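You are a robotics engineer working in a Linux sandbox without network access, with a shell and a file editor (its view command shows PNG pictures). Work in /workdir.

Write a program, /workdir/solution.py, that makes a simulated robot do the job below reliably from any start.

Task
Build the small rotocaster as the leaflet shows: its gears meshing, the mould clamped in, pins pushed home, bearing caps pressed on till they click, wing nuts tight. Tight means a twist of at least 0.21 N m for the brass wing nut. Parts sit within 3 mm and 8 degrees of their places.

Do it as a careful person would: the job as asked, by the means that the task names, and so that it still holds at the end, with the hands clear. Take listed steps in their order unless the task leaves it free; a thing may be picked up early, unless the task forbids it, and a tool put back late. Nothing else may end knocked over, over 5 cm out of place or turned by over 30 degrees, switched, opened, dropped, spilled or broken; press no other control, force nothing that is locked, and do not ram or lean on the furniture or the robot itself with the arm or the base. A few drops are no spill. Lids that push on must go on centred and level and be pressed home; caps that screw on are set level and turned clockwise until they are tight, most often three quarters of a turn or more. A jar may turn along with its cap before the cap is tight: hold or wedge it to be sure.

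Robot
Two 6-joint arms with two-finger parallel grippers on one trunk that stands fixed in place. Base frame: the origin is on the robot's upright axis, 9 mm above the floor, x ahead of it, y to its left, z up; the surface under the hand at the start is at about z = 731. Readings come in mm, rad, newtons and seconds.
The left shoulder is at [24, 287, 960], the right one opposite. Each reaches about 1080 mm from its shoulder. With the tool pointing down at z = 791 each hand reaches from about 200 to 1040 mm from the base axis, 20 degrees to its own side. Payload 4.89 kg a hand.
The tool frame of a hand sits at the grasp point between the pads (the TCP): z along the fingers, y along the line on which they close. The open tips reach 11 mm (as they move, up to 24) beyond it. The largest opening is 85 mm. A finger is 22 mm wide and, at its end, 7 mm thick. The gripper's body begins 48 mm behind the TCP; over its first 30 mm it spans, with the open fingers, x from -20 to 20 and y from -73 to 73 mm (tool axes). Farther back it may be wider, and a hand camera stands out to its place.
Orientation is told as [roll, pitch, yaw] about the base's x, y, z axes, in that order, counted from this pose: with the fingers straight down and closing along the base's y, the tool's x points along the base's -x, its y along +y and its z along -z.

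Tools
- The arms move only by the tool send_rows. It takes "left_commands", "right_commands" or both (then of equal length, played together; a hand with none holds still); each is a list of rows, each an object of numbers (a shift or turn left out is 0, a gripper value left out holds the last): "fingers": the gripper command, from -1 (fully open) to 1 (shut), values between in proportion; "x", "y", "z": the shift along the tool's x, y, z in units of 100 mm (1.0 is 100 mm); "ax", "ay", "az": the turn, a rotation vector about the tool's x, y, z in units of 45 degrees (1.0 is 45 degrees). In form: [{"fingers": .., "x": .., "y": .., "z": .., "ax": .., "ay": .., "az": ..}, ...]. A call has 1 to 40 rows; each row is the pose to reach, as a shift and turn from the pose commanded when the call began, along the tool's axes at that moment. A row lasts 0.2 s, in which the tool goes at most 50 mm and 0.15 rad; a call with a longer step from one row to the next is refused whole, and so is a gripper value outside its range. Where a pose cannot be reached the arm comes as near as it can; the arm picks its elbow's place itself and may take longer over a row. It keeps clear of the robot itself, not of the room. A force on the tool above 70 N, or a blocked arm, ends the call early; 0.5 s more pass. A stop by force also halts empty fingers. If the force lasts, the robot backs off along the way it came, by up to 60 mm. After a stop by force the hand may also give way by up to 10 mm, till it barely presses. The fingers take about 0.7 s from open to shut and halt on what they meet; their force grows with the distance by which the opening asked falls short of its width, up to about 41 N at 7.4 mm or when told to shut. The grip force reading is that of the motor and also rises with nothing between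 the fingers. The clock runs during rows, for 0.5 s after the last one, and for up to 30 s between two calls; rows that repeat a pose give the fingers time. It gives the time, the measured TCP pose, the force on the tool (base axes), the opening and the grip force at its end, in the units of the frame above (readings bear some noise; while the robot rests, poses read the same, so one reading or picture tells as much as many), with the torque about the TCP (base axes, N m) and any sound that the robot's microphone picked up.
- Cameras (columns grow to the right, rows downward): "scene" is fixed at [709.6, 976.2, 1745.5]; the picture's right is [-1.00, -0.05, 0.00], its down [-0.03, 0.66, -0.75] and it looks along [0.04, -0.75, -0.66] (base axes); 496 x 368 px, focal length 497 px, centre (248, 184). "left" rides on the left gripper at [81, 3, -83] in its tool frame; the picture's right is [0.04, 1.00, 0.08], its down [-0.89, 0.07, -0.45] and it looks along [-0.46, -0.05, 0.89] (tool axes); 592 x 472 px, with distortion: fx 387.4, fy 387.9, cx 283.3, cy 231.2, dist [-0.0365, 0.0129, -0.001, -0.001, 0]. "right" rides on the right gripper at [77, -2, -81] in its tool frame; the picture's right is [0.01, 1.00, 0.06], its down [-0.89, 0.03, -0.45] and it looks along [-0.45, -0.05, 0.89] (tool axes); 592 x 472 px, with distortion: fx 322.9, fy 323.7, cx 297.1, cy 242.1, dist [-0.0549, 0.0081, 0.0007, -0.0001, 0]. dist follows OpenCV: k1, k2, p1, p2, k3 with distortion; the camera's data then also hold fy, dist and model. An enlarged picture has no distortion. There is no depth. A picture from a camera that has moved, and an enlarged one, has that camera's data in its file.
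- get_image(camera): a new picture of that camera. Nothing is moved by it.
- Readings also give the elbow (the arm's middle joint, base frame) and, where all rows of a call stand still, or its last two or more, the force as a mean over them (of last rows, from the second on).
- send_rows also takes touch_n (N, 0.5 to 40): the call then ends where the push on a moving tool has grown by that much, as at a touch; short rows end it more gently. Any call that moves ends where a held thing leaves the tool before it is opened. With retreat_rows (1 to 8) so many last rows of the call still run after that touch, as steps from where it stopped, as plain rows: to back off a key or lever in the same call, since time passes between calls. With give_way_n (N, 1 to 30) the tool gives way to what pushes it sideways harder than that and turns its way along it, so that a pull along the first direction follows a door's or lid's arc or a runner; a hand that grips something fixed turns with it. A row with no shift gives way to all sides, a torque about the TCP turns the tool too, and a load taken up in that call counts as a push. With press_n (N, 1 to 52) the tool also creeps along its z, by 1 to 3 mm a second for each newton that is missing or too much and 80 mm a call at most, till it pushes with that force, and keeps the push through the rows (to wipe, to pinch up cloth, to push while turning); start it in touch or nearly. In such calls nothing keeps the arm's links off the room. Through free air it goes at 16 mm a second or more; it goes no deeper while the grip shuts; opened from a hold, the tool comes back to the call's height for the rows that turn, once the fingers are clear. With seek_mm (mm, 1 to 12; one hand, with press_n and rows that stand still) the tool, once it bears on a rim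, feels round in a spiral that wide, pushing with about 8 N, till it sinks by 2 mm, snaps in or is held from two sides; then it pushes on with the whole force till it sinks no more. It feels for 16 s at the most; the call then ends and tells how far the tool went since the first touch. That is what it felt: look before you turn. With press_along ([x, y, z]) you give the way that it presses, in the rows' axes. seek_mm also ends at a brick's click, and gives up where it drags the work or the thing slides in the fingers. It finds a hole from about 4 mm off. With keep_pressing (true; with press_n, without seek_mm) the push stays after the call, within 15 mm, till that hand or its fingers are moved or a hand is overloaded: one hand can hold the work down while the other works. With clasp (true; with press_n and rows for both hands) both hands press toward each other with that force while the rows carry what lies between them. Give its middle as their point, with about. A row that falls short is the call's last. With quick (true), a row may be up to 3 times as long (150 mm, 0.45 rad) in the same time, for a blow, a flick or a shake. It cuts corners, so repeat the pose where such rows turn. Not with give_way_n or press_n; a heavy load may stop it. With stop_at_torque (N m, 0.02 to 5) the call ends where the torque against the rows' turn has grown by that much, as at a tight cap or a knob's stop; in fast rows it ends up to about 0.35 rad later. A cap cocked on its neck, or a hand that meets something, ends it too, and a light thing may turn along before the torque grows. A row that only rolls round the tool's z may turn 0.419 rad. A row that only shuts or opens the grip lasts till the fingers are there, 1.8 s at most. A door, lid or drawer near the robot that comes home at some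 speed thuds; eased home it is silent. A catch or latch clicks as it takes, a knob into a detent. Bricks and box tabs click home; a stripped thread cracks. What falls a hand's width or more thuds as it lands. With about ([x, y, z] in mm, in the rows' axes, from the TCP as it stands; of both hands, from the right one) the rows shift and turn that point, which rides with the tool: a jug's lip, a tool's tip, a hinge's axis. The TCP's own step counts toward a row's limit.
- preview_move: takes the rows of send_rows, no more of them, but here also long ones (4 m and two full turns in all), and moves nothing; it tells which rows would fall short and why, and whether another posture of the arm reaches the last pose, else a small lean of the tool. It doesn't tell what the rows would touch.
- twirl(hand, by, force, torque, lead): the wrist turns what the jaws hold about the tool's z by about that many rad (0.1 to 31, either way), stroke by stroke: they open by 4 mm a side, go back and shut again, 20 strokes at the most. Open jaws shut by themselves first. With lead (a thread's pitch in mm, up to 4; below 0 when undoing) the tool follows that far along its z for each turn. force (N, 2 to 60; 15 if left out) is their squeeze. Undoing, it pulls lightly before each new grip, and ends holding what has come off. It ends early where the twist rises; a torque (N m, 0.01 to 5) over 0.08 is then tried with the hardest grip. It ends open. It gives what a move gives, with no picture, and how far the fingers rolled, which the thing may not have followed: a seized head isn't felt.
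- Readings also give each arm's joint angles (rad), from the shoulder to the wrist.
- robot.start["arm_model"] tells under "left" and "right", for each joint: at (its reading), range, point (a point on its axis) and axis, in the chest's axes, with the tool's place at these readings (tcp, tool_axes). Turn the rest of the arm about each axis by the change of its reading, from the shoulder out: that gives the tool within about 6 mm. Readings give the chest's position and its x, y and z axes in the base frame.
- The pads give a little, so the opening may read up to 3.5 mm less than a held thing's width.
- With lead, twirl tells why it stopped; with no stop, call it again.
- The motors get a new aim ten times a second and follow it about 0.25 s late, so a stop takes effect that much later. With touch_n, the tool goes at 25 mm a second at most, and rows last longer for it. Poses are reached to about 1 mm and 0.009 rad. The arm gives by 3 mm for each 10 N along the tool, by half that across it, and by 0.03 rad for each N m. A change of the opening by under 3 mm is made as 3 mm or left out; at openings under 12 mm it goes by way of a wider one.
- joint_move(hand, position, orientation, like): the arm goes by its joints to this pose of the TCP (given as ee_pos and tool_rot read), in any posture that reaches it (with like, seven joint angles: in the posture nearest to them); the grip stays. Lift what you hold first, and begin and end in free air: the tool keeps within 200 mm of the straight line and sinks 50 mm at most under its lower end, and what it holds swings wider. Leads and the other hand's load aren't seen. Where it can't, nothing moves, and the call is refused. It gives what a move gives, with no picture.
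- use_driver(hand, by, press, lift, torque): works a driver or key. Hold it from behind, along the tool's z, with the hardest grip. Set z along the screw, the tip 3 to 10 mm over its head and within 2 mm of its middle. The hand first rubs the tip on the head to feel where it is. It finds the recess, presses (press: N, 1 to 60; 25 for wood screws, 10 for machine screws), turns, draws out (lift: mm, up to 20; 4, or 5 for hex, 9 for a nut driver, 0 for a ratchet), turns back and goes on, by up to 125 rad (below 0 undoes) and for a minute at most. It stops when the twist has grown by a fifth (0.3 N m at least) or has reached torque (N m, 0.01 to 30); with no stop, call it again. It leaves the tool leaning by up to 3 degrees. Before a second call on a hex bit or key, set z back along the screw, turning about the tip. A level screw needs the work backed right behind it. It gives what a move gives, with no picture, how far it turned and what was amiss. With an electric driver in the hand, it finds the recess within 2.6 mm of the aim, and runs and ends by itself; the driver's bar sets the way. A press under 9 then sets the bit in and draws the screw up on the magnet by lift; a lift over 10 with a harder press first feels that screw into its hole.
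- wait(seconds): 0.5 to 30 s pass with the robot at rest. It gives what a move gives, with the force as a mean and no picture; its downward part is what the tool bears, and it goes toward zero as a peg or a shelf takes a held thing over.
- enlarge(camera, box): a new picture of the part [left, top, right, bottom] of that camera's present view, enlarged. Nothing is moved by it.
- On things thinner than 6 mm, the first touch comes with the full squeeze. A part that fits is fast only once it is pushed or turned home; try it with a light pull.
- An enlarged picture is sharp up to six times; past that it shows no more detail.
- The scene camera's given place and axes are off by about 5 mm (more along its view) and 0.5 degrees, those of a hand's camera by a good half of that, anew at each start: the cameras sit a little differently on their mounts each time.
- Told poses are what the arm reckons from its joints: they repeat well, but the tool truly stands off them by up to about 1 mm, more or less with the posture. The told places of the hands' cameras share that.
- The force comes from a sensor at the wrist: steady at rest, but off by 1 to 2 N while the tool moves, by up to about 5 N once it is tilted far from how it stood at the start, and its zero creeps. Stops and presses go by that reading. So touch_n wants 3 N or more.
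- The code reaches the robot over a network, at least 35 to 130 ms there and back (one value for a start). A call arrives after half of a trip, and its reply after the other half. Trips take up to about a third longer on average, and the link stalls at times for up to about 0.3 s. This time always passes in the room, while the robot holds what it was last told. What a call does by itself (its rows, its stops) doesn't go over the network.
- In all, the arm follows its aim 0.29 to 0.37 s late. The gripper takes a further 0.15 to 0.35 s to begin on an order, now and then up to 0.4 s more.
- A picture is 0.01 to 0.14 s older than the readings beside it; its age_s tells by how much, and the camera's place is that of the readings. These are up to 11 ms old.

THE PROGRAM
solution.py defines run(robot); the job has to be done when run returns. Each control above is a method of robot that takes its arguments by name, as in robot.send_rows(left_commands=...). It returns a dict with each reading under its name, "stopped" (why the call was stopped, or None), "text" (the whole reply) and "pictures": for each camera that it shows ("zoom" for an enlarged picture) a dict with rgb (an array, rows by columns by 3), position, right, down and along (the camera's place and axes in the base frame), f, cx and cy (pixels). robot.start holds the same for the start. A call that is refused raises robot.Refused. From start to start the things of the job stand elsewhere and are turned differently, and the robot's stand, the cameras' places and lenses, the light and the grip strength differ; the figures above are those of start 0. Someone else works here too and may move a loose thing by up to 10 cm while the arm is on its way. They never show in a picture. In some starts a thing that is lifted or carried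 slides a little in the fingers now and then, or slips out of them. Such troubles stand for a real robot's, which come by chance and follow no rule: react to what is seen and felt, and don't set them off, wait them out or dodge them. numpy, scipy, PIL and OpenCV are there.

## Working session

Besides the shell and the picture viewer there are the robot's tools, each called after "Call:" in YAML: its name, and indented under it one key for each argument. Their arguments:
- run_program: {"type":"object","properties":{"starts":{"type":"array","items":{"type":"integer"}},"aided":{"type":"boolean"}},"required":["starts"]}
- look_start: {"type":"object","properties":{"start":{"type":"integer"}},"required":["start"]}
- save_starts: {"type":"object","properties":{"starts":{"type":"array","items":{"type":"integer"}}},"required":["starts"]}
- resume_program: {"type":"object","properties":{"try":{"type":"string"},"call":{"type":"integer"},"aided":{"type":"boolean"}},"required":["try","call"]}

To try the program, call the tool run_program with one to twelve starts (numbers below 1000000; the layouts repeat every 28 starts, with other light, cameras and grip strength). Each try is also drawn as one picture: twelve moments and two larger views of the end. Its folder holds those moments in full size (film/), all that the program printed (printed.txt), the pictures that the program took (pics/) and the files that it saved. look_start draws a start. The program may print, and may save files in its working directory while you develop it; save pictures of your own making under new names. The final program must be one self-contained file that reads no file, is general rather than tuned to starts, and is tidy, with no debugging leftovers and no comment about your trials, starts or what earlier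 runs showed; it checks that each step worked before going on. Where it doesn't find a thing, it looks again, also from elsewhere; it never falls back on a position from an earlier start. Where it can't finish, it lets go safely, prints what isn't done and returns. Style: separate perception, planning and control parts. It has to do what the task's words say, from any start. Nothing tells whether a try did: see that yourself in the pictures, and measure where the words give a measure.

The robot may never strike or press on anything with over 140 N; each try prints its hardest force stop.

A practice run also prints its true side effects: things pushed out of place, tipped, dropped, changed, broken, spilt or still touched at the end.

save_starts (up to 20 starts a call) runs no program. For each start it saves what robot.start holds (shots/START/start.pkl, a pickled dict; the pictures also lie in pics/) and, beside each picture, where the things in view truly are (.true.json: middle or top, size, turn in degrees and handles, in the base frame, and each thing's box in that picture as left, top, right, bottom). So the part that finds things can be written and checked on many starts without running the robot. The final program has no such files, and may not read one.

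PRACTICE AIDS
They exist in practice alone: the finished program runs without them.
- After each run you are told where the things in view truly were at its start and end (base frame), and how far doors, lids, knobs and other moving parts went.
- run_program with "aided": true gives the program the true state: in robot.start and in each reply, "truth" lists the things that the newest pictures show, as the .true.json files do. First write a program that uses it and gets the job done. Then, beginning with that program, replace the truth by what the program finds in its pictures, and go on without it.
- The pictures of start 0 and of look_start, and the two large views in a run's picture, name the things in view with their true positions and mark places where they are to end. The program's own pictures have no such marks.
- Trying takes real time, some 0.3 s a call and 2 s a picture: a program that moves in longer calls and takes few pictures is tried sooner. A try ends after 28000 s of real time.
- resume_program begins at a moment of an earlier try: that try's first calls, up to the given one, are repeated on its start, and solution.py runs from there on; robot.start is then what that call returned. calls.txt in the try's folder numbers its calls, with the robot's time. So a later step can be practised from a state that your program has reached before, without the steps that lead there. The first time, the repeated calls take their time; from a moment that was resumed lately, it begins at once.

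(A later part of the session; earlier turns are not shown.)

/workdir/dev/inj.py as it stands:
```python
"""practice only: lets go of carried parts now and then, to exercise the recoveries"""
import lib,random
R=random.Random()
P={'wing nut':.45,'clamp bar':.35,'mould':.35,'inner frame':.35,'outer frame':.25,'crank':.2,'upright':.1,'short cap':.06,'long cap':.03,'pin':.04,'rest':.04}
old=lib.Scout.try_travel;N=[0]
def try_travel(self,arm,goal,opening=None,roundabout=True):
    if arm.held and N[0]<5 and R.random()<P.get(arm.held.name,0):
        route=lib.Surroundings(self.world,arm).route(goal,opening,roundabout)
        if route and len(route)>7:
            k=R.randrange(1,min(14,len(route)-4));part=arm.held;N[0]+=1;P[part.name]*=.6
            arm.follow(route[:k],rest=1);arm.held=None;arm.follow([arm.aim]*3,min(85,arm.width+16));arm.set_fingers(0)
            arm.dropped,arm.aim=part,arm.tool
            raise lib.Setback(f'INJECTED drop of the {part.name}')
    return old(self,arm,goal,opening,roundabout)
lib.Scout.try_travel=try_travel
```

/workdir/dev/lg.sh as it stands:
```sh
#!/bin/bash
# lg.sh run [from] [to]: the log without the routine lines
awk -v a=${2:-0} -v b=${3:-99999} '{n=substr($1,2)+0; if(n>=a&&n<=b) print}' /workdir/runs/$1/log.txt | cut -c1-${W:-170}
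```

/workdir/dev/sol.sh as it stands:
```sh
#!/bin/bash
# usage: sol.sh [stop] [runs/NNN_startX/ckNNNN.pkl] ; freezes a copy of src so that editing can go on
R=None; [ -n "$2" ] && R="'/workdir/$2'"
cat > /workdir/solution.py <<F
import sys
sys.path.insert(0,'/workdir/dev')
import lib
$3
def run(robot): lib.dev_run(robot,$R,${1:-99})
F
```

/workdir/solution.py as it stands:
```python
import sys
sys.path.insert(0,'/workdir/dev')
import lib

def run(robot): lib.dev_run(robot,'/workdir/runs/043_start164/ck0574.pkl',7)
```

```bash
cd /workdir/dev && W=150 ./lg.sh 044_start164 425 1900 | grep -vE "review|machine|drawn|confirm|measure|line up" | uniq -f1 | head -90
```

```text
[574] == built 4 t 0 real 200
[575] SETBACK the rest has slipped out of the fingers
[575] == built 4 t 1152 real 201
[575] dropped rest [915.32 157.45 123.89]
[578] gone rest 0.15 0.75
[584] gone inner frame 0.02 0.52
[584] spot rest 0.9 1.48 [733.26  98.47 795.94]
[590] stray rest 0.93 1.16 [733.12  98.21  66.4 ] [ 0.01  0.   -1.  ] True
[597] gone clamp bar 0.15 1.08
[597] gone long cap 0.2 1.16
[597] spot inner frame 0.78 2.32 [ 775.08 -356.92  766.55]
[603] stray inner frame 0.77 2.17 [ 775.47 -356.8    36.62] [0. 0. 1.] True
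[609] spot long cap 0.93 1.48 [ 659.9  -209.53  737.6 ]
[615] stray long cap 0.9 1.09 [ 660.65 -209.48    7.87] [-0.01 -0.01 -1.  ] True
[621] spot clamp bar 0.91 1.38 [ 665.29 -162.56  735.81]
[627] stray clamp bar 0.95 1.43 [ 665.82 -162.54    6.17] [0. 0. 1.] True
[634] spot rest 0.66 0.17 [ 804.92 -182.5   802.6 ]
[641] stray rest 0.08 1.49 [ 804.28 -182.85   70.43] [-0.5   0.87  0.01] True
[646] grip clamp bar right -0.04 2.33 1.83 19.48
[653] SETBACK the clamp bar isn't where it was
[653] == built 4 t 1330 real 346 rest clamp bar
[661] spot clamp bar 0.72 2.05 [ 786.13 -189.85  762.97]
[667] stray clamp bar 0.72 1.89 [ 786.43 -189.31   32.16] [-0.21  0.11  0.97] True
[674] spot rest 0.94 0.6 [ 835.57 -208.63  752.02]
[681] stray rest 0.96 1.58 [ 836.64 -208.26   21.86] [ 0.97 -0.   -0.24] True
[687] grip clamp bar right -0.04 3.41 1.5 20.33
[694] == built 4 t 1431 real 421
[702] grip rest left 0.14 -0.44 0.0 9.7
[707] pushed [  4.62  -1.97 -13.62] False
[714] seated rest [ 1.54 -0.66 -0.24] [ 0.02 -0.96 -0.01]
[714] == built 5 t 1458 real 443
[721] grip inner frame right -0.09 3.04 2.25 19.43
[729] == built 5 t 1486 real 464
[736] grip mould right -0.01 2.8 0.0 40.34
[743] == built 5 t 1514 real 487
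[748] SETBACK the rest has shifted
[748] == built 5 t 1524 real 493
[756] == built 5 t 1536 real 500 rest
[764] spot rest 0.93 1.5 [ 843.1  -201.52  738.86]
[770] stray rest 0.97 1.46 [ 843.11 -201.43    9.11] [-1.  0. -0.] True
[776] wiped [-0.14  0.96 -0.3   0.   -0.01 -0.  ] [-0.5  2.9  7.8]
[777] == built 5 t 1579 real 531 rest
[785] spot rest 0.94 1.53 [ 837.26 -351.1   738.86]
[791] stray rest 0.97 1.47 [ 837.08 -350.81    8.9 ] [1. 0. 0.] True
[797] wiped [ 2.01 -0.64  0.2   0.   -0.01  0.  ] [1.5 1.  6.5]
[798] == built 5 t 1623 real 563 rest
[806] spot rest 0.87 1.48 [ 601.65 -373.06  739.16]
[812] stray rest 0.94 1.44 [ 601.74 -373.16    9.19] [1. 0. 0.] True
[812] no route left 18.0 18.0 [ 495.75 -345.19  739.39]
[819] grip rest left 0.14 6.18 0.0 90.01
[833] in [0.22 0.09 0.4 ]
[838] seated rest [ 0.11 -0.18  0.03] [ 0.04 -0.   -0.27]
[838] == built 6 t 1708 real 626
[845] grip outer frame left 0.13 0.17 0.0 0.36
[864] in [-0.26  0.49 -0.02]
[870] seated outer frame [ 0.66 -1.16  0.32] [ 0.27  0.02 -0.08]
[870] == built 7 t 1763 real 672
```

```bash
cd /workdir && sed -i "s/^P=.*/P={'wing nut':.15,'clamp bar':.12,'mould':.1,'inner frame':.1,'outer frame':.3,'crank':.3,'upright':.12,'short cap':.15,'long cap':.15,'pin':.1,'rest':.2}/; s/N\[0\]<5/N[0]<4/" dev/inj.py && dev/sol.sh 99 "" "import inj" && cp -r src tmp/src_045
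```

```text
(no output)
```

Call:
run_program:
  starts: [165,166,167,168,169,170,171,172]

```text
start 165: the program ran to its end; ended at 6859 s after 3096 calls; force stops 0; side effects: none; picture: runs/045_start165/film.png
truly, at the start (base frame, mm): caster base middle [850.0, -196.0, 757.0], turned -114.0 degrees; caster upright middle [674.0, -367.0, 790.0], turned -4.0 degrees; locking pin middle [577.0, -253.0, 740.0], turned -133.0 degrees; loading rest middle [728.0, -514.0, 782.0], turned -15.0 degrees; caster upright middle [864.0, -454.0, 790.0], turned 24.0 degrees; locking pin middle [607.0, -143.0, 740.0], turned -84.0 degrees; loading rest middle [926.0, -545.0, 782.0], turned 11.0 degrees; outer frame middle [834.0, 94.0, 747.0], turned -10.0 degrees; inner frame middle [616.0, -519.0, 765.0], turned 3.0 degrees; trial mould middle [622.0, -762.0, 753.0], turned -13.0 degrees; clamp bar middle [636.0, -296.0, 737.0], turned 6.0 degrees; caster crank middle [946.0, 194.0, 742.0], turned 57.0 degrees; long bearing cap middle [790.0, 243.0, 739.0], turned 27.0 degrees; long bearing cap middle [656.0, -46.0, 739.0], turned 150.0 degrees; short bearing cap middle [703.0, 243.0, 739.0], turned -100.0 degrees; short bearing cap middle [700.0, -115.0, 739.0], turned -179.0 degrees
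truly, at the end (base frame, mm): caster base middle [759.0, -175.0, 757.0], turned -80.0 degrees; caster upright middle [784.0, -309.0, 809.0], turned -79.0 degrees; locking pin middle [732.0, -28.0, 768.0], turned -179.0 degrees; loading rest middle [751.0, -129.0, 791.0], turned 100.0 degrees; caster upright middle [734.0, -41.0, 809.0], turned -79.0 degrees; locking pin middle [787.0, -322.0, 768.0], turned 20.0 degrees; loading rest middle [767.0, -221.0, 791.0], turned 100.0 degrees; outer frame middle [746.0, -167.0, 858.0], turned 101.0 degrees; inner frame middle [745.0, -176.0, 875.0], turned 101.0 degrees; trial mould middle [756.0, -170.0, 869.0], turned 100.0 degrees; clamp bar middle [757.0, -174.0, 896.0], turned -80.0 degrees; caster crank middle [754.0, 2.0, 850.0], turned -169.0 degrees; long bearing cap middle [784.0, -309.0, 867.0], turned -80.0 degrees; long bearing cap middle [733.0, -41.0, 866.0], turned -79.0 degrees; short bearing cap middle [692.0, -186.0, 872.0], turned -80.0 degrees; short bearing cap middle [824.0, -161.0, 872.0], turned -79.0 degrees
The rotocaster is built.
calls 3096 t 6859 real 7278 setbacks 19

start 166: the program ran to its end; ended at 2186 s after 1236 calls; force stops 0; side effects: none; picture: runs/045_start166/film.png
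truly, at the start (base frame, mm): caster base middle [871.0, -93.0, 765.0], turned -88.0 degrees; caster upright middle [754.0, -564.0, 803.0], turned 125.0 degrees; locking pin middle [630.0, 71.0, 747.0], turned -85.0 degrees; loading rest middle [801.0, -391.0, 794.0], turned 12.0 degrees; caster upright middle [1050.0, -511.0, 803.0], turned -118.0 degrees; locking pin middle [710.0, -10.0, 747.0], turned -36.0 degrees; loading rest middle [883.0, -512.0, 794.0], turned 3.0 degrees; outer frame middle [803.0, 229.0, 755.0], turned -5.0 degrees; inner frame middle [688.0, -379.0, 775.0], turned 7.0 degrees; trial mould middle [656.0, -587.0, 761.0], turned -155.0 degrees; clamp bar middle [671.0, -206.0, 743.0], turned -37.0 degrees; caster crank middle [764.0, 369.0, 749.0], turned 0.0 degrees; long bearing cap middle [914.0, -363.0, 746.0], turned -124.0 degrees; long bearing cap middle [626.0, -60.0, 746.0], turned 12.0 degrees; short bearing cap middle [709.0, -75.0, 746.0], turned 137.0 degrees; short bearing cap middle [694.0, 102.0, 746.0], turned 92.0 degrees
truly, at the end (base frame, mm): caster base middle [786.0, -126.0, 765.0], turned -79.0 degrees; caster upright middle [757.0, 24.0, 824.0], turned 101.0 degrees; locking pin middle [818.0, -291.0, 779.0], turned 4.0 degrees; loading rest middle [776.0, -74.0, 804.0], turned 101.0 degrees; caster upright middle [815.0, -276.0, 824.0], turned -79.0 degrees; locking pin middle [754.0, 39.0, 779.0], turned 4.0 degrees; loading rest middle [796.0, -178.0, 804.0], turned 101.0 degrees; outer frame middle [772.0, -119.0, 879.0], turned 101.0 degrees; inner frame middle [774.0, -130.0, 899.0], turned 101.0 degrees; trial mould middle [786.0, -124.0, 891.0], turned 101.0 degrees; clamp bar middle [787.0,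 -128.0, 922.0], turned 100.0 degrees; caster crank middle [780.0, 69.0, 870.0], turned -169.0 degrees; long bearing cap middle [757.0, 24.0, 889.0], turned -79.0 degrees; long bearing cap middle [815.0, -276.0, 889.0], turned -79.0 degrees; short bearing cap middle [712.0, -142.0, 895.0], turned 101.0 degrees; short bearing cap middle [860.0, -113.0, 895.0], turned 101.0 degrees
The rotocaster is built.
calls 1236 t 2186 real 2380 setbacks 9

start 167: the program ran to its end; ended at 2203 s after 1177 calls; force stops 0; side effects: none; picture: runs/045_start167/film.png
truly, at the start (base frame, mm): caster base middle [873.0, 93.0, 759.0], turned -80.0 degrees; caster upright middle [987.0, -147.0, 794.0], turned 70.0 degrees; locking pin middle [632.0, 325.0, 741.0], turned 159.0 degrees; loading rest middle [815.0, -285.0, 786.0], turned 6.0 degrees; caster upright middle [1045.0, -229.0, 794.0], turned -31.0 degrees; locking pin middle [675.0, 137.0, 741.0], turned -85.0 degrees; loading rest middle [895.0, -298.0, 786.0], turned -8.0 degrees; outer frame middle [844.0, 390.0, 749.0], turned 12.0 degrees; inner frame middle [695.0, -202.0, 767.0], turned 16.0 degrees; trial mould middle [729.0, -387.0, 755.0], turned 62.0 degrees; clamp bar middle [642.0, -16.0, 738.0], turned -151.0 degrees; caster crank middle [816.0, 541.0, 743.0], turned 35.0 degrees; long bearing cap middle [895.0, -177.0, 740.0], turned 91.0 degrees; long bearing cap middle [721.0, 235.0, 740.0], turned 3.0 degrees; short bearing cap middle [622.0, 235.0, 740.0], turned -82.0 degrees; short bearing cap middle [751.0, -91.0, 740.0], turned -72.0 degrees
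truly, at the end (base frame, mm): caster base middle [741.0, 99.0, 759.0], turned -95.0 degrees; caster upright middle [753.0, 242.0, 814.0], turned 85.0 degrees; locking pin middle [755.0, 257.0, 771.0], turned 4.0 degrees; loading rest middle [736.0, 50.0, 794.0], turned 85.0 degrees; caster upright middle [729.0, -43.0, 814.0], turned 85.0 degrees; locking pin middle [728.0, -58.0, 771.0], turned 174.0 degrees; loading rest middle [746.0, 149.0, 794.0], turned -95.0 degrees; outer frame middle [731.0, 110.0, 865.0], turned 85.0 degrees; inner frame middle [729.0, 100.0, 883.0], turned 85.0 degrees; trial mould middle [743.0, 103.0, 877.0], turned 85.0 degrees; clamp bar middle [742.0, 98.0, 905.0], turned -95.0 degrees; caster crank middle [786.0, 278.0, 857.0], turned 175.0 degrees; long bearing cap middle [753.0, 242.0, 874.0], turned 85.0 degrees; long bearing cap middle [730.0, -43.0, 874.0], turned -95.0 degrees; short bearing cap middle [812.0, 93.0, 880.0], turned -95.0 degrees; short bearing cap middle [671.0, 105.0, 880.0], turned -95.0 degrees
The rotocaster is built.
calls 1177 t 2203 real 2960 setbacks 7

start 168: the program ran to its end; ended at 2032 s after 1203 calls; force stops 0; side effects: none; picture: runs/045_start168/film.png
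truly, at the start (base frame, mm): caster base middle [904.0, -141.0, 758.0], turned -102.0 degrees; caster upright middle [856.0, -664.0, 793.0], turned -59.0 degrees; locking pin middle [710.0, 40.0, 740.0], turned -112.0 degrees; loading rest middle [806.0, -427.0, 784.0], turned 5.0 degrees; caster upright middle [935.0, -368.0, 793.0], turned 138.0 degrees; locking pin middle [637.0, -156.0, 740.0], turned -70.0 degrees; loading rest middle [1027.0, -512.0, 784.0], turned -4.0 degrees; outer frame middle [867.0, 176.0, 748.0], turned 1.0 degrees; inner frame middle [700.0, -432.0, 766.0], turned -9.0 degrees; trial mould middle [648.0, -578.0, 754.0], turned 105.0 degrees; clamp bar middle [619.0, -332.0, 737.0], turned 163.0 degrees; caster crank middle [985.0, 341.0, 742.0], turned -7.0 degrees; long bearing cap middle [706.0, 318.0, 739.0], turned -10.0 degrees; long bearing cap middle [734.0, -79.0, 739.0], turned -6.0 degrees; short bearing cap middle [758.0, -15.0, 739.0], turned 102.0 degrees; short bearing cap middle [726.0, -198.0, 739.0], turned -154.0 degrees
truly, at the end (base frame, mm): caster base middle [777.0, -113.0, 758.0], turned -106.0 degrees; caster upright middle [817.0, 23.0, 812.0], turned -106.0 degrees; locking pin middle [822.0, 37.0, 770.0], turned 171.0 degrees; loading rest middle [763.0, -159.0, 793.0], turned 73.0 degrees; caster upright middle [737.0, -248.0, 812.0], turned -106.0 degrees; locking pin middle [732.0, -263.0, 770.0], turned -8.0 degrees; loading rest middle [791.0, -66.0, 793.0], turned -106.0 degrees; outer frame middle [769.0, -100.0, 863.0], turned 74.0 degrees; inner frame middle [765.0, -109.0, 881.0], turned 74.0 degrees; trial mould middle [778.0, -108.0, 874.0], turned 73.0 degrees; clamp bar middle [779.0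, -112.0, 902.0], turned 73.0 degrees; caster crank middle [856.0, 52.0, 855.0], turned 164.0 degrees; long bearing cap middle [817.0, 23.0, 872.0], turned -107.0 degrees; long bearing cap middle [737.0, -248.0, 872.0], turned 73.0 degrees; short bearing cap middle [710.0, -93.0, 877.0], turned 74.0 degrees; short bearing cap middle [845.0, -133.0, 877.0], turned -107.0 degrees
The rotocaster is built.
calls 1203 t 2032 real 2465 setbacks 6

start 169: the program ran to its end; ended at 5986 s after 2738 calls; force stops 0; side effects: none; picture: runs/045_start169/film.png
truly, at the start (base frame, mm): caster base middle [860.0, 6.0, 762.0], turned -109.0 degrees; caster upright middle [991.0, -94.0, 796.0], turned -34.0 degrees; locking pin middle [681.0, 153.0, 745.0], turned 68.0 degrees; loading rest middle [799.0, -383.0, 788.0], turned -3.0 degrees; caster upright middle [982.0, -260.0, 796.0], turned -74.0 degrees; locking pin middle [807.0, -254.0, 745.0], turned 20.0 degrees; loading rest middle [922.0, -383.0, 788.0], turned 18.0 degrees; outer frame middle [800.0, 302.0, 753.0], turned 4.0 degrees; inner frame middle [682.0, -244.0, 770.0], turned -19.0 degrees; trial mould middle [735.0, -511.0, 758.0], turned 18.0 degrees; clamp bar middle [689.0, -65.0, 742.0], turned 178.0 degrees; caster crank middle [833.0, 445.0, 747.0], turned 38.0 degrees; long bearing cap middle [723.0, 79.0, 744.0], turned -18.0 degrees; long bearing cap middle [641.0, 165.0, 744.0], turned 145.0 degrees; short bearing cap middle [997.0, 435.0, 744.0], turned 166.0 degrees; short bearing cap middle [641.0, -47.0, 744.0], turned 101.0 degrees
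truly, at the end (base frame, mm): caster base middle [722.0, -68.0, 762.0], turned -96.0 degrees; caster upright middle [709.0, -204.0, 815.0], turned -96.0 degrees; locking pin middle [708.0, -218.0, 774.0], turned -177.0 degrees; loading rest middle [717.0, -115.0, 796.0], turned 84.0 degrees; caster upright middle [735.0, 67.0, 815.0], turned -96.0 degrees; locking pin middle [738.0, 81.0, 774.0], turned -16.0 degrees; loading rest middle [727.0, -21.0, 796.0], turned 84.0 degrees; outer frame middle [711.0, -58.0, 863.0], turned 84.0 degrees; inner frame middle [709.0, -68.0, 881.0], turned 84.0 degrees; trial mould middle [722.0, -66.0, 875.0], turned 84.0 degrees; clamp bar middle [721.0, -70.0, 902.0], turned -96.0 degrees; caster crank middle [766.0, 102.0, 856.0], turned 174.0 degrees; long bearing cap middle [709.0, -204.0, 872.0], turned -96.0 degrees; long bearing cap middle [735.0, 68.0, 872.0], turned 85.0 degrees; short bearing cap middle [654.0, -62.0, 878.0], turned 85.0 degrees; short bearing cap middle [789.0, -75.0, 878.0], turned 84.0 degrees
The rotocaster is built.
calls 2738 t 5986 real 6158 setbacks 19

start 170: the program ran to its end; ended at 1885 s after 1109 calls; force stops 0; side effects: none; picture: runs/045_start170/film.png
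truly, at the start (base frame, mm): caster base middle [883.0, 76.0, 762.0], turned -80.0 degrees; caster upright middle [682.0, -454.0, 797.0], turned -111.0 degrees; locking pin middle [741.0, 130.0, 744.0], turned -73.0 degrees; loading rest middle [877.0, -316.0, 789.0], turned 14.0 degrees; caster upright middle [882.0, -155.0, 797.0], turned 162.0 degrees; locking pin middle [679.0, 197.0, 744.0], turned -90.0 degrees; loading rest middle [1029.0, -312.0, 789.0], turned 2.0 degrees; outer frame middle [859.0, 353.0, 752.0], turned 7.0 degrees; inner frame middle [722.0, -300.0, 770.0], turned 13.0 degrees; trial mould middle [760.0, -461.0, 758.0], turned -66.0 degrees; clamp bar middle [674.0, -99.0, 741.0], turned -5.0 degrees; caster crank middle [725.0, 483.0, 746.0], turned 69.0 degrees; long bearing cap middle [647.0, 291.0, 743.0], turned -20.0 degrees; long bearing cap middle [738.0, -43.0, 743.0], turned -120.0 degrees; short bearing cap middle [763.0, 33.0, 743.0], turned 103.0 degrees; short bearing cap middle [831.0, 512.0, 743.0], turned 162.0 degrees
truly, at the end (base frame, mm): caster base middle [732.0, 54.0, 762.0], turned -82.0 degrees; caster upright middle [712.0, 194.0, 816.0], turned -82.0 degrees; locking pin middle [754.0, -100.0, 774.0], turned 0.0 degrees; loading rest middle [739.0, 5.0, 797.0], turned 98.0 degrees; caster upright middle [752.0, -87.0, 817.0], turned -82.0 degrees; locking pin middle [711.0, 208.0, 774.0], turned -165.0 degrees; loading rest middle [726.0, 103.0, 797.0], turned -82.0 degrees; outer frame middle [720.0, 61.0, 867.0], turned 98.0 degrees; inner frame middle [719.0, 51.0, 885.0], turned 98.0 degrees; trial mould middle [731.0, 56.0, 879.0], turned 98.0 degrees; clamp bar middle [732.0, 52.0, 907.0],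 turned -83.0 degrees; caster crank middle [736.0, 235.0, 859.0], turned -172.0 degrees; long bearing cap middle [712.0, 194.0, 876.0], turned -82.0 degrees; long bearing cap middle [752.0, -87.0, 876.0], turned -82.0 degrees; short bearing cap middle [663.0, 43.0, 882.0], turned 98.0 degrees; short bearing cap middle [802.0, 62.0, 882.0], turned 98.0 degrees
The rotocaster is built.
calls 1109 t 1885 real 2546 setbacks 3

start 171: the program ran to its end; ended at 4878 s after 2535 calls; force stops 0; side effects: none; picture: runs/045_start171/film.png
truly, at the start (base frame, mm): caster base middle [893.0, -45.0, 775.0], turned -97.0 degrees; caster upright middle [843.0, -525.0, 810.0], turned -171.0 degrees; locking pin middle [673.0, 85.0, 758.0], turned -105.0 degrees; loading rest middle [893.0, -437.0, 802.0], turned 0.0 degrees; caster upright middle [1062.0, -408.0, 810.0], turned 126.0 degrees; locking pin middle [683.0, 2.0, 758.0], turned -104.0 degrees; loading rest middle [945.0, -319.0, 802.0], turned -3.0 degrees; outer frame middle [871.0, 263.0, 766.0], turned -5.0 degrees; inner frame middle [782.0, -334.0, 784.0], turned -11.0 degrees; trial mould middle [735.0, -480.0, 772.0], turned -179.0 degrees; clamp bar middle [691.0, -168.0, 755.0], turned -1.0 degrees; caster crank middle [935.0, 398.0, 760.0], turned 66.0 degrees; long bearing cap middle [739.0, -15.0, 757.0], turned 88.0 degrees; long bearing cap middle [723.0, -72.0, 757.0], turned -70.0 degrees; short bearing cap middle [951.0, 487.0, 757.0], turned -138.0 degrees; short bearing cap middle [758.0, 58.0, 757.0], turned -150.0 degrees
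truly, at the end (base frame, mm): caster base middle [764.0, -95.0, 775.0], turned -89.0 degrees; caster upright middle [763.0, 44.0, 829.0], turned -89.0 degrees; locking pin middle [766.0, -248.0, 787.0], turned -20.0 degrees; loading rest middle [750.0, -572.0, 758.0], turned -65.0 degrees; caster upright middle [765.0, -234.0, 829.0], turned 91.0 degrees; locking pin middle [762.0, 58.0, 787.0], turned -7.0 degrees; loading rest middle [884.0, -423.0, 758.0], turned -90.0 degrees; outer frame middle [871.0, 263.0, 766.0], turned -5.0 degrees; inner frame middle [1036.0, -601.0, 784.0], turned 0.0 degrees; trial mould middle [1012.0, -175.0, 772.0], turned -119.0 degrees; clamp bar middle [875.0, -595.0, 759.0], turned -178.0 degrees; caster crank middle [935.0, 398.0, 760.0], turned 66.0 degrees; long bearing cap middle [758.0, -405.0, 758.0], turned 148.0 degrees; long bearing cap middle [709.0, -473.0, 758.0], turned 84.0 degrees; short bearing cap middle [951.0, 487.0, 757.0], turned -138.0 degrees; short bearing cap middle [760.0, 399.0, 757.0], turned 0.0 degrees
Stopped: the work got no further.
Not done: fit the rest, fit the rest, fit the outer frame, fit the long cap, fit the long cap, fit the inner frame, fit the short cap, fit the short cap, fit the mould, fit the clamp bar, fit the wing nut, fit the wing nut, tighten a wing nut, tighten a wing nut, fit the crank, check the machine.
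calls 2535 t 4878 real 4235 setbacks 5

start 172: the program ran to its end; ended at 5539 s after 2761 calls; force stops 0; side effects: none; picture: runs/045_start172/film.png
truly, at the start (base frame, mm): caster base middle [881.0, -182.0, 765.0], turned -106.0 degrees; caster upright middle [676.0, -394.0, 800.0], turned 70.0 degrees; locking pin middle [643.0, 13.0, 747.0], turned -101.0 degrees; loading rest middle [775.0, -518.0, 791.0], turned 12.0 degrees; caster upright middle [639.0, -475.0, 800.0], turned 170.0 degrees; locking pin middle [696.0, -14.0, 747.0], turned 70.0 degrees; loading rest middle [901.0, -541.0, 791.0], turned 4.0 degrees; outer frame middle [831.0, 154.0, 755.0], turned -4.0 degrees; inner frame middle [645.0, -652.0, 773.0], turned 175.0 degrees; trial mould middle [1085.0, -447.0, 761.0], turned 32.0 degrees; clamp bar middle [635.0, -305.0, 744.0], turned -21.0 degrees; caster crank middle [781.0, 307.0, 749.0], turned 45.0 degrees; long bearing cap middle [699.0, -93.0, 746.0], turned 100.0 degrees; long bearing cap middle [688.0, -179.0, 746.0], turned 10.0 degrees; short bearing cap middle [654.0, 301.0, 746.0], turned 126.0 degrees; short bearing cap middle [923.0, -435.0, 746.0], turned 1.0 degrees
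truly, at the end (base frame, mm): caster base middle [697.0, -125.0, 765.0], turned -94.0 degrees; caster upright middle [708.0, 15.0, 819.0], turned 86.0 degrees; locking pin middle [685.0, -282.0, 777.0], turned 4.0 degrees; loading rest middle [701.0, -77.0, 800.0], turned 86.0 degrees; caster upright middle [687.0, -267.0, 819.0], turned -94.0 degrees; locking pin middle [709.0, 31.0, 777.0], turned -14.0 degrees; loading rest middle [694.0, -174.0, 800.0], turned 86.0 degrees; outer frame middle [687.0, -115.0, 870.0], turned 85.0 degrees; inner frame middle [685.0, -125.0, 888.0], turned 85.0 degrees; trial mould middle [699.0, -122.0, 881.0], turned 85.0 degrees; clamp bar middle [697.0, -126.0, 910.0], turned -95.0 degrees; caster crank middle [781.0, 307.0, 749.0], turned 45.0 degrees; long bearing cap middle [687.0, -267.0, 879.0], turned 86.0 degrees; long bearing cap middle [708.0, 15.0, 879.0], turned 86.0 degrees; short bearing cap middle [628.0, -120.0, 885.0], turned 85.0 degrees; short bearing cap middle [768.0, -132.0, 885.0], turned 86.0 degrees
Stopped: the work got no further.
Not done: fit the wing nut, tighten a wing nut, tighten a wing nut, fit the crank, check the machine.
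calls 2761 t 5539 real 4836 setbacks 6
```

```bash
cd /workdir/dev; for s in 165 169 171 172; do echo == $s; W=110 ./lg.sh 045_start$s | grep -E "SETBACK|gone|dropped|SHORT|grip |wiped|stopped" | sed -E 's/^(\[[0-9]+\] grip [a-z ]+) (left|right).*/\1/; s/wiped.*/wiped/' | uniq -c -f1 | awk '{printf "%s; ", $0}' | tr -s ' ' | cut -c1-2600; echo; done
```

```text
== 165
 1 [40] grip upright; 1 [54] grip long cap; 1 [68] grip short cap; 1 [82] grip wing nut; 1 [84] SETBACK the fingers didn't close properly on the wing nut; 1 [105] grip wing nut; 1 [120] grip base; 1 [131] grip upright; 1 [145] grip clamp bar; 1 [156] SETBACK the wing nut isn't where it was; 1 [175] grip outer frame; 1 [190] grip wing nut; 2 [204] grip upright; 2 [251] grip pin; 2 [310] grip rest; 1 [354] grip outer frame; 1 [376] grip long cap; 1 [381] SETBACK INJECTED drop of the long cap; 1 [381] dropped long cap [649.62 36.76 165.33]; 1 [401] grip long cap; 1 [405] SETBACK INJECTED drop of the long cap; 1 [405] dropped long cap [674.14 41.95 122.44]; 2 [426] grip long cap; 1 [496] grip inner frame; 2 [519] grip short cap; 1 [572] grip mould; 1 [598] grip clamp bar; 5 [617] SETBACK the wing nut isn't where it was; 1 [879] grip wing nut; 1 [881] stopped in row 15 (left hand): the held thing left the tool; the commanded pose is now the thud; 1 [881] SETBACK the wing nut has slipped out of the fingers; 1 [881] dropped wing nut [925.99 -0.39 216.95]; 1 [1093] SETBACK the wing nut wasn't found; 2 [1174] grip wing nut; 1 [1304] SETBACK the wing nut isn't home; 1 [1386] grip wing nut; 2 [1608] SETBACK the wing nut wasn't found; 1 [1979] SETBACK the wing nut isn't where it was; 3 [2121] SETBACK the wing nut wasn't found; 1 [2536] grip wing nut; 1 [2575] SETBACK the wing nut isn't home; 3 [2584] grip wing nut; 1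 [3051] grip crank; 

== 169
 1 [40] grip inner frame; 1 [54] grip clamp bar; 1 [68] grip long cap; 1 [82] grip short cap; 1 [97] grip base; 1 [108] grip pin; 2 [122] grip upright; 1 [164] SETBACK the pin isn't where it was; 4 [184] grip pin; 2 [301] grip rest; 1 [368] grip outer frame; 1 [373] SETBACK INJECTED drop of the outer frame; 1 [373] dropped outer frame [800.41 302.32 139.23]; 1 [393] grip outer frame; 2 [417] grip long cap; 1 [474] grip inner frame; 1 [479] SETBACK INJECTED drop of the inner frame; 1 [479] dropped inner frame [ 862.1 -524.26 184.59]; 1 [488] gone mould 0.04 1.39; 1 [511] grip inner frame; 2 [537] grip short cap; 1 [592] grip mould; 1 [595] stopped in row 5 (right hand): the held thing left the tool; the commanded pose is now the thud; 1 [595] SETBACK the mould has slipped out of the fingers; 1 [595] dropped mould [ 691.15 -462.74 171.63]; 1 [615] grip mould; 1 [659] grip clamp bar; 1 [663] SETBACK INJECTED drop of the clamp bar; 1 [663] dropped clamp bar [ 704.23 -187.13 203.82]; 1 [684] grip clamp bar; 1 [707] grip wing nut; 1 [747] SETBACK the wing nut isn't home; 4 [756] grip wing nut; 1 [813] SETBACK INJECTED drop of the wing nut; 1 [813] dropped wing nut [699.6 67.82 205. ]; 1 [955] SETBACK the wing nut wasn't found; 1 [1032] wiped; 1 [1116] SETBACK the wing nut has shifted; 4 [1262] SETBACK the wing nut wasn't found; 2 [1781] wiped; 1 [1945] SETBACK the wing nut wasn't found; 1 [1967] grip pin; 2 [1988] SETBACK the wing nut has shifted; 4 [2001] wiped; 1 [2162] grip wing nut; 1 [2164] SETBACK the fingers didn't close properly on the wing nut; 1 [2184] grip wing nut; 1 [2186] SETBACK the fingers didn't close properly on the wing nut; 2 [2221] grip wing nut; 1 [2276] SETBACK the wing nut isn't home; 3 [2285] grip wing nut; 1 [2670] grip crank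; 1 [2720] grip outer frame; 

== 171
 1 [40] grip inner frame; 1 [54] grip clamp bar; 2 [68] grip pin; 2 [96] grip long cap; 1 [124] grip short cap; 1 [138] grip wing nut; 1 [153] grip base; 2 [164] grip upright; 1 [228] stopped in row 5 (right hand): it sank and bears again, or is held from two sides; the com ; 1 [237] gone rest 0.02 0.61; 1 [237] gone long cap 0.07 0.54; 1 [237] gone wing nut 0.0 0.51; 1 [244] gone rest 0.03 1.5; 1 [291] grip clamp bar; 1 [317] grip mould; 2 [343] grip long cap; 1 [386] gone rest 0.17 1.88; 1 [409] grip long cap; 1 [423] grip mould; 1 [437] grip clamp bar; 13 [451] grip long cap; 1 [623] SETBACK INJECTED drop of the long cap; 1 [623] dropped long cap [ 884.77 -551.03 72.23]; 4 [643] grip long cap; 1 [689] SETBACK INJECTED drop of the long cap; 1 [689] dropped long cap [ 730.99 -395.61 107.63]; 1 [709] grip mould; 1 [723] grip inner frame; 4 [737] grip long cap; 1 [781] stopped in row 23 (right hand): the held thing left the tool; the commanded pose is now th ; 1 [781] SETBACK the long cap has slipped out of the fingers; 1 [781] dropped long cap [ 704.86 -565.61 37.63]; 1 [849] grip pin; 1 [905] grip long cap; 1 [920] wiped; 1 [921] stopped in row 3 (right hand): the held thing left the tool; the commanded pose is now the ; 1 [941] grip pin; 1 [988] grip long cap; 1 [991] stopped in row 7 (right hand): the held thing left the tool; the commanded pose is now the ; 1 [991] SETBACK the long cap has slipped out of the fingers; 1 [991] dropped long cap [ 686.64 -366.07 36.03]; 1 [1012] wiped; 1 [1013] stopped in row 3 (right hand): the held thing left the tool; the commanded pose is now the ; 1 [1035] grip pin; 1 [1057] wiped; 1 [1058] stopped in row 3 (right hand): the held thing left the tool; the commanded pose is now the ; 2 [1078] wiped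; 1 [1100] stopped in row 3 (right hand): the held thing left the tool; the commanded pose is now the ; 1 [1120] wiped; 1 [1121] stopped in row 3 (right hand): the held thing left the tool; the commanded pose is now the ; 1 [1141] wiped; 1 [1142] stopped in row 3 (right hand): the held thing left the tool; the commanded pose is now the ; 1 [1162] wiped; 1 [1163] stopped in row 3 (right hand): the held thing left the tool; the commanded pose is now the ; 1 [1183] wiped; 1 [1184] stopped in row 3 (right hand): the held thing left the tool; the commanded pose is now the ; 3 [1204] wiped; 1 [1247] stopped in row 3 (right hand): the held thing left the tool; the commanded pose is now the ; 1 [1267] wiped; 1 [1268] stopped in row 3 (right hand): the held thing left the tool; the commanded pose is now the ; 1 [1288] wiped; 1 [1289]

== 172
 1 [40] grip clamp bar; 2 [54] grip pin; 1 [72] SETBACK INJECTED drop of the pin; 1 [72] dropped pin [652.41 96.36 109.43]; 1 [75] gone pin 0.04 0.88; 1 [105] grip pin; 1 [119] grip long cap; 1 [123] SETBACK INJECTED drop of the long cap; 1 [123] dropped long cap [ 700.5 -216.46 107.26]; 2 [144] grip long cap; 2 [172] grip wing nut; 1 [201] grip base; 2 [212] grip upright; 3 [284] grip pin; 1 [365] grip rest; 1 [369] SETBACK INJECTED drop of the rest; 1 [369] dropped rest [ 774.17 -517.62 159.16]; 1 [390] grip clamp bar; 1 [404] grip rest; 1 [406] stopped in row 18 (right hand): the held thing left the tool; the commanded pose is now th thud; 1 [406] SETBACK the rest has slipped out of the fingers; 1 [406] dropped rest [704.79 -76.28 181.86]; 2 [427] grip rest; 1 [483] grip outer frame; 2 [519] grip long cap; 1 [591] grip inner frame; 2 [615] grip short cap; 1 [678] grip mould; 1 [700] grip clamp bar; 1 [723] grip wing nut; 1 [727] SETBACK INJECTED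 drop of the wing nut; 1 [727] dropped wing nut [ 713.97 -327.88 211.78]; 1 [748] grip wing nut; 1 [817] SETBACK the wing nut isn't home; 1 [825] grip wing nut; 84 [864] wiped; 
```

```bash
cd /workdir/dev; W=130 ./lg.sh 045_start165 600 1320 | grep -E "wing nut|==" | grep -v review | head -70
```

```text
[613] == built 14 t 1136 real 1203
[617] confirm wing nut 0.0
[617] SETBACK the wing nut isn't where it was
[617] == built 14 t 1142 real 1209 wing nut
[626] spot wing nut 0.71 1.57 [ 684.75 -650.38  737.63]
[632] stray wing nut 0.4 1.57 [ 684.99 -650.26    6.63] [0.01 0.02 1.  ] True
[634] confirm wing nut 0.23
[634] SETBACK the wing nut isn't where it was
[634] == built 14 t 1178 real 1237 wing nut wing nut
[643] spot wing nut 0.61 1.54 [1009.01  -25.01  737.7 ]
[649] stray wing nut 0.39 1.57 [1009.71  -25.27    6.85] [0. 0. 1.] True
[655] spot wing nut 0.65 1.59 [ 684.68 -650.46  738.26]
[661] stray wing nut 0.37 1.59 [ 684.84 -650.55    7.44] [ 0.01 -0.    1.  ] True
[668] spot wing nut 0.45 1.83 [657.9  -71.95 763.59]
[675] stray wing nut 0.12 1.68 [657.11 -70.81  30.83] [ 0.08 -0.7   0.71] True
[682] spot wing nut 0.65 1.58 [1011.18  -25.    737.81]
[689] stray wing nut 0.46 1.53 [1009.59  -25.14    7.02] [0.02 0.01 1.  ] True
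[689] == built 14 t 1328 real 1358 wing nut
[697] spot wing nut 0.58 0.86 [1008.65  -25.32  737.15]
[703] stray wing nut 0.44 1.36 [1009.51  -25.26    6.83] [-0.01  0.01  1.  ] False
[709] spot wing nut 0.66 1.59 [ 684.51 -650.48  738.25]
[715] stray wing nut 0.27 1.58 [ 684.54 -650.3     7.07] [0.   0.01 1.  ] True
[717] confirm wing nut 0.22
[717] SETBACK the wing nut isn't where it was
[717] == built 14 t 1395 real 1414 wing nut wing nut
[726] spot wing nut 0.67 1.55 [1008.94  -25.45  738.06]
[732] stray wing nut 0.43 1.57 [1009.31  -25.12    6.77] [0.   0.01 1.  ] True
[738] spot wing nut 0.63 1.22 [1008.77  -25.52  737.43]
[744] stray wing nut 0.41 1.57 [1009.31  -25.19    6.67] [ 0.   -0.01  1.  ] False
[750] spot wing nut 0.82 1.61 [ 684.21 -650.22  737.69]
[756] stray wing nut 0.41 1.59 [ 684.79 -650.01    7.12] [-0.    0.01  1.  ] True
[758] confirm wing nut 0.23
[758] SETBACK the wing nut isn't where it was
[758] == built 14 t 1487 real 1485 wing nut wing nut
[767] spot wing nut 0.76 1.56 [1009.04  -25.24  738.36]
[773] stray wing nut 0.45 1.54 [1009.6   -25.35    7.04] [-0.  0.  1.] True
[779] spot wing nut 0.5 1.62 [1171.14  -43.12  916.79]
[785] stray wing nut 0.33 1.53 [1171.25  -43.73  185.85] [ 0.63  0.13 -0.76] True
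[791] spot wing nut 0.52 1.29 [1008.79  -25.55  738.05]
[797] stray wing nut 0.46 1.54 [1009.51  -25.32    7.21] [0. 0. 1.] False
[803] spot wing nut 0.82 1.63 [ 684.44 -650.1   738.57]
[809] stray wing nut 0.35 1.59 [ 684.85 -650.2     7.24] [-0. -0.  1.] True
[811] confirm wing nut 0.22
[811] SETBACK the wing nut isn't where it was
[811] == built 14 t 1608 real 1585 wing nut wing nut
[820] spot wing nut 0.56 1.54 [1009.05  -25.23  737.71]
[826] stray wing nut 0.49 1.57 [1009.55  -25.11    6.42] [ 0.   -0.01  1.  ] True
[832] spot wing nut 0.57 1.49 [1009.14  -25.08  737.69]
[838] stray wing nut 0.51 1.57 [1009.44  -25.18    6.76] [ 0.01 -0.01  1.  ] False
[844] spot wing nut 0.59 1.45 [1009.01  -25.27  737.62]
[850] stray wing nut 0.51 1.57 [1009.52  -25.09    6.84] [ 0.01 -0.01  1.  ] False
[856] spot wing nut 0.55 1.46 [1009.13  -24.92  737.69]
[862] stray wing nut 0.49 1.57 [1009.53  -25.18    6.82] [-0.    0.01  1.  ] False
[868] spot wing nut 0.67 1.58 [ 684.68 -650.31  737.44]
[874] stray wing nut 0.4 1.56 [ 684.73 -650.28    6.91] [0.   0.01 1.  ] True
[876] confirm wing nut 0.82
[879] grip wing nut left 0.59 7.88 4.5 39.59
[881] SETBACK the wing nut has slipped out of the fingers
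[881] == built 14 t 1762 real 1707 wing nut
[881] dropped wing nut [925.99  -0.39 216.95]
[891] spot wing nut 0.61 1.58 [860.76  29.28 738.16]
[898] stray wing nut 0.34 1.61 [862.1   29.44   7.18] [-0.01  0.01  1.  ] True
[905] spot wing nut 0.65 1.58 [860.79  29.68 737.51]
[912] stray wing nut 0.38 1.6 [862.12  29.45   7.53] [ 0.01 -0.    1.  ] True
[919] spot wing nut 0.63 1.59 [860.93  29.64 737.52]
[926] stray wing nut 0.36 1.6 [862.06  29.52   7.46] [ 0.01 -0.01  1.  ] True
[933] spot wing nut 0.65 1.6 [860.86  29.64 737.59]
[940] stray wing nut 0.37 1.61 [861.97  29.72   7.42] [-0.01  0.01  1.  ] True
[947] spot wing nut 0.69 1.56 [860.91  29.62 737.95]
[954] stray wing nut 0.33 1.64 [862.08  29.57   7.8 ] [ 0.02 -0.01  1.  ] True
```

```bash
cd /workdir/dev && W=130 ./lg.sh 045_start172 720 930 | grep -vE "review|machine|measure|line up" | head -50
```

```text
[720] confirm wing nut 0.81
[723] grip wing nut right -0.29 1.67 1.5 0.34
[724] drawn [-0.18  0.42  0.95] False
[726]   thud
[727] SETBACK INJECTED drop of the wing nut
[727] == built 14 t 1310 real 1382
[727] dropped wing nut [ 713.97 -327.88  211.78]
[737] spot wing nut 0.53 1.71 [ 702.31 -326.23  742.48]
[743] stray wing nut 0.74 1.74 [ 701.77 -326.75    5.75] [-0.   -0.82 -0.57] True
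[745] confirm wing nut 0.89
[748] grip wing nut right -0.29 1.68 1.5 0.42
[749] drawn [ 0.1  -0.06  0.84] False
[783] in [-0.45 -0.52  6.64]
[817] seated wing nut [ 0.69 -0.1   3.04] [ -0.14  -0.48 -77.82]
[817] SETBACK the wing nut isn't home
[817] == built 14 t 1500 real 1574
[825] grip wing nut right -0.29 2.08 1.5 0.77
[855] seated wing nut [ 0.62 -0.42  0.08] [ -0.45   0.9  -58.04]
[855] == built 15 t 1595 real 1668
[860] confirm wing nut 0.68
[864] wiped [  1.6    0.4  -11.9    0.01  -0.02  -0.01] [7.6 3.3 8.7]
[865] == built 15 t 1618 real 1681 wing nut
[873] spot wing nut 0.63 1.85 [ 700.98 -326.54  743.23]
[879] stray wing nut 0.74 1.69 [ 701.83 -326.92    5.53] [ 0.01 -0.82 -0.57] True
[881] confirm wing nut 0.62
[885] wiped [  1.24   0.09 -11.4    0.    -0.01  -0.01] [5.5 4.1 6.8]
[886] == built 15 t 1662 real 1715 wing nut
[894] spot wing nut 0.65 1.78 [ 701.04 -326.6   742.58]
[900] stray wing nut 0.7 1.79 [ 701.82 -326.35    5.37] [-0.01  0.82 -0.58] True
[902] confirm wing nut 0.59
[906] wiped [  1.74   0.03 -11.3    0.    -0.     0.  ] [5.4 3.9 6.4]
[907] == built 15 t 1707 real 1748 wing nut
[915] spot wing nut 0.62 1.8 [ 701.09 -326.21  742.51]
[921] stray wing nut 0.71 1.83 [ 701.88 -326.68    5.85] [-0.   -0.81 -0.59] True
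[923] confirm wing nut 0.63
[927] wiped [  1.65   0.13 -10.7   -0.    -0.01   0.  ] [5.5 4.2 7.4]
[928] == built 15 t 1751 real 1781 wing nut
```

```bash
cd /workdir/dev && python3 vs.py 045_start165 .6 632 634 649 898; grep -n "def colour_match" -B1 -A28 ../src/45_search.py; grep -n "def fitted_nearby" -A16 ../src/45_search.py; grep -n "LEAST_QUALITY =" ../src/*.py; grep -E "grip wing nut" ../runs/045_start165/log.txt | head -4
```

```text
67-
68:def colour_match(part, views, parts):
69-    likenesses, weights = face_likenesses(part, views, parts)
70-    return likenesses @ weights / (weights.sum() + 1e-9)
71-
72-
73-def colour_evidence(part, views, parts, only=None):
74-    likenesses, weights = face_likenesses(part, views, parts, only)
75-    return (likenesses - 0.35) @ weights
76-
77-
78-def open_pixels(view, parts):
79-    """A mask of the pixels that show neither the robot nor one of the parts."""
80-    mask = np.ones(view.rgb.shape[:2], np.float32)
81-    corners = Boxes.join([view.screens] + [part.boxes for part in parts]).corners
82-    ahead = apply(inverse(view.frame), corners)[..., 2] > 15
83-    for pixels, keep in zip(view.project(corners), ahead):
84-        if keep.sum() > 3:
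85-            cv2.fillConvexPoly(mask, cv2.convexHull(np.int32(pixels[keep].round())), 0)
86-    return cv2.erode(mask, np.ones((5, 5)))
87-
88-
89-@dataclass
90-class Grid:
91-    """Square cells over a level area; rows run along x and columns along y."""
92-    low: np.ndarray
93-    high: np.ndarray
94-    cell: float
95-
96-    @property
201:def fitted_nearby(part, views, known, scale_doubt=1e-9):
202-    """Fits the part from where it is and, while that leaves doubt, from places round about."""
203-    quality, part = fitted(part, views, known, scale_doubt)
204-    last = 0.03
205-    while last + 0.05 < quality < 0.6:
206-        last = quality
207-        steps = [np.r_[mm * axis, 0, 0, 0] for axis in part.pose[:3, :3].T if abs(axis[2]) < 0.5 for mm in (9, -9)]
208-        steps += [np.r_[0, 0, 0, side * 0.25 * Z] for side in (-1, 0, 1)]
209-        quality, part = max((fitted(part.at(nudged(part.pose, step, part.centre)), views, known, scale_doubt)
210-                             for step in steps), key=lambda entry: entry[0])
211-    return quality, part
212-
213-
214-def best_fit(part, views, known, scale_doubt=1e-9):
215-    """Fits the part from its best quarter turn."""
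216-    views = facing(views, part)
217-    part = max(quarter_turns(part), key=lambda turned: colour_evidence(turned, views, known))
../src/45_search.py:15:LEAST_QUALITY = 0.35
[82] grip wing nut right -12.98 2.62 1.83 10.2
[105] grip wing nut left 0.59 8.15 4.5 40.17
[190] grip wing nut right 0.19 9.24 8.2 9.41
[879] grip wing nut left 0.59 7.88 4.5 39.59
```

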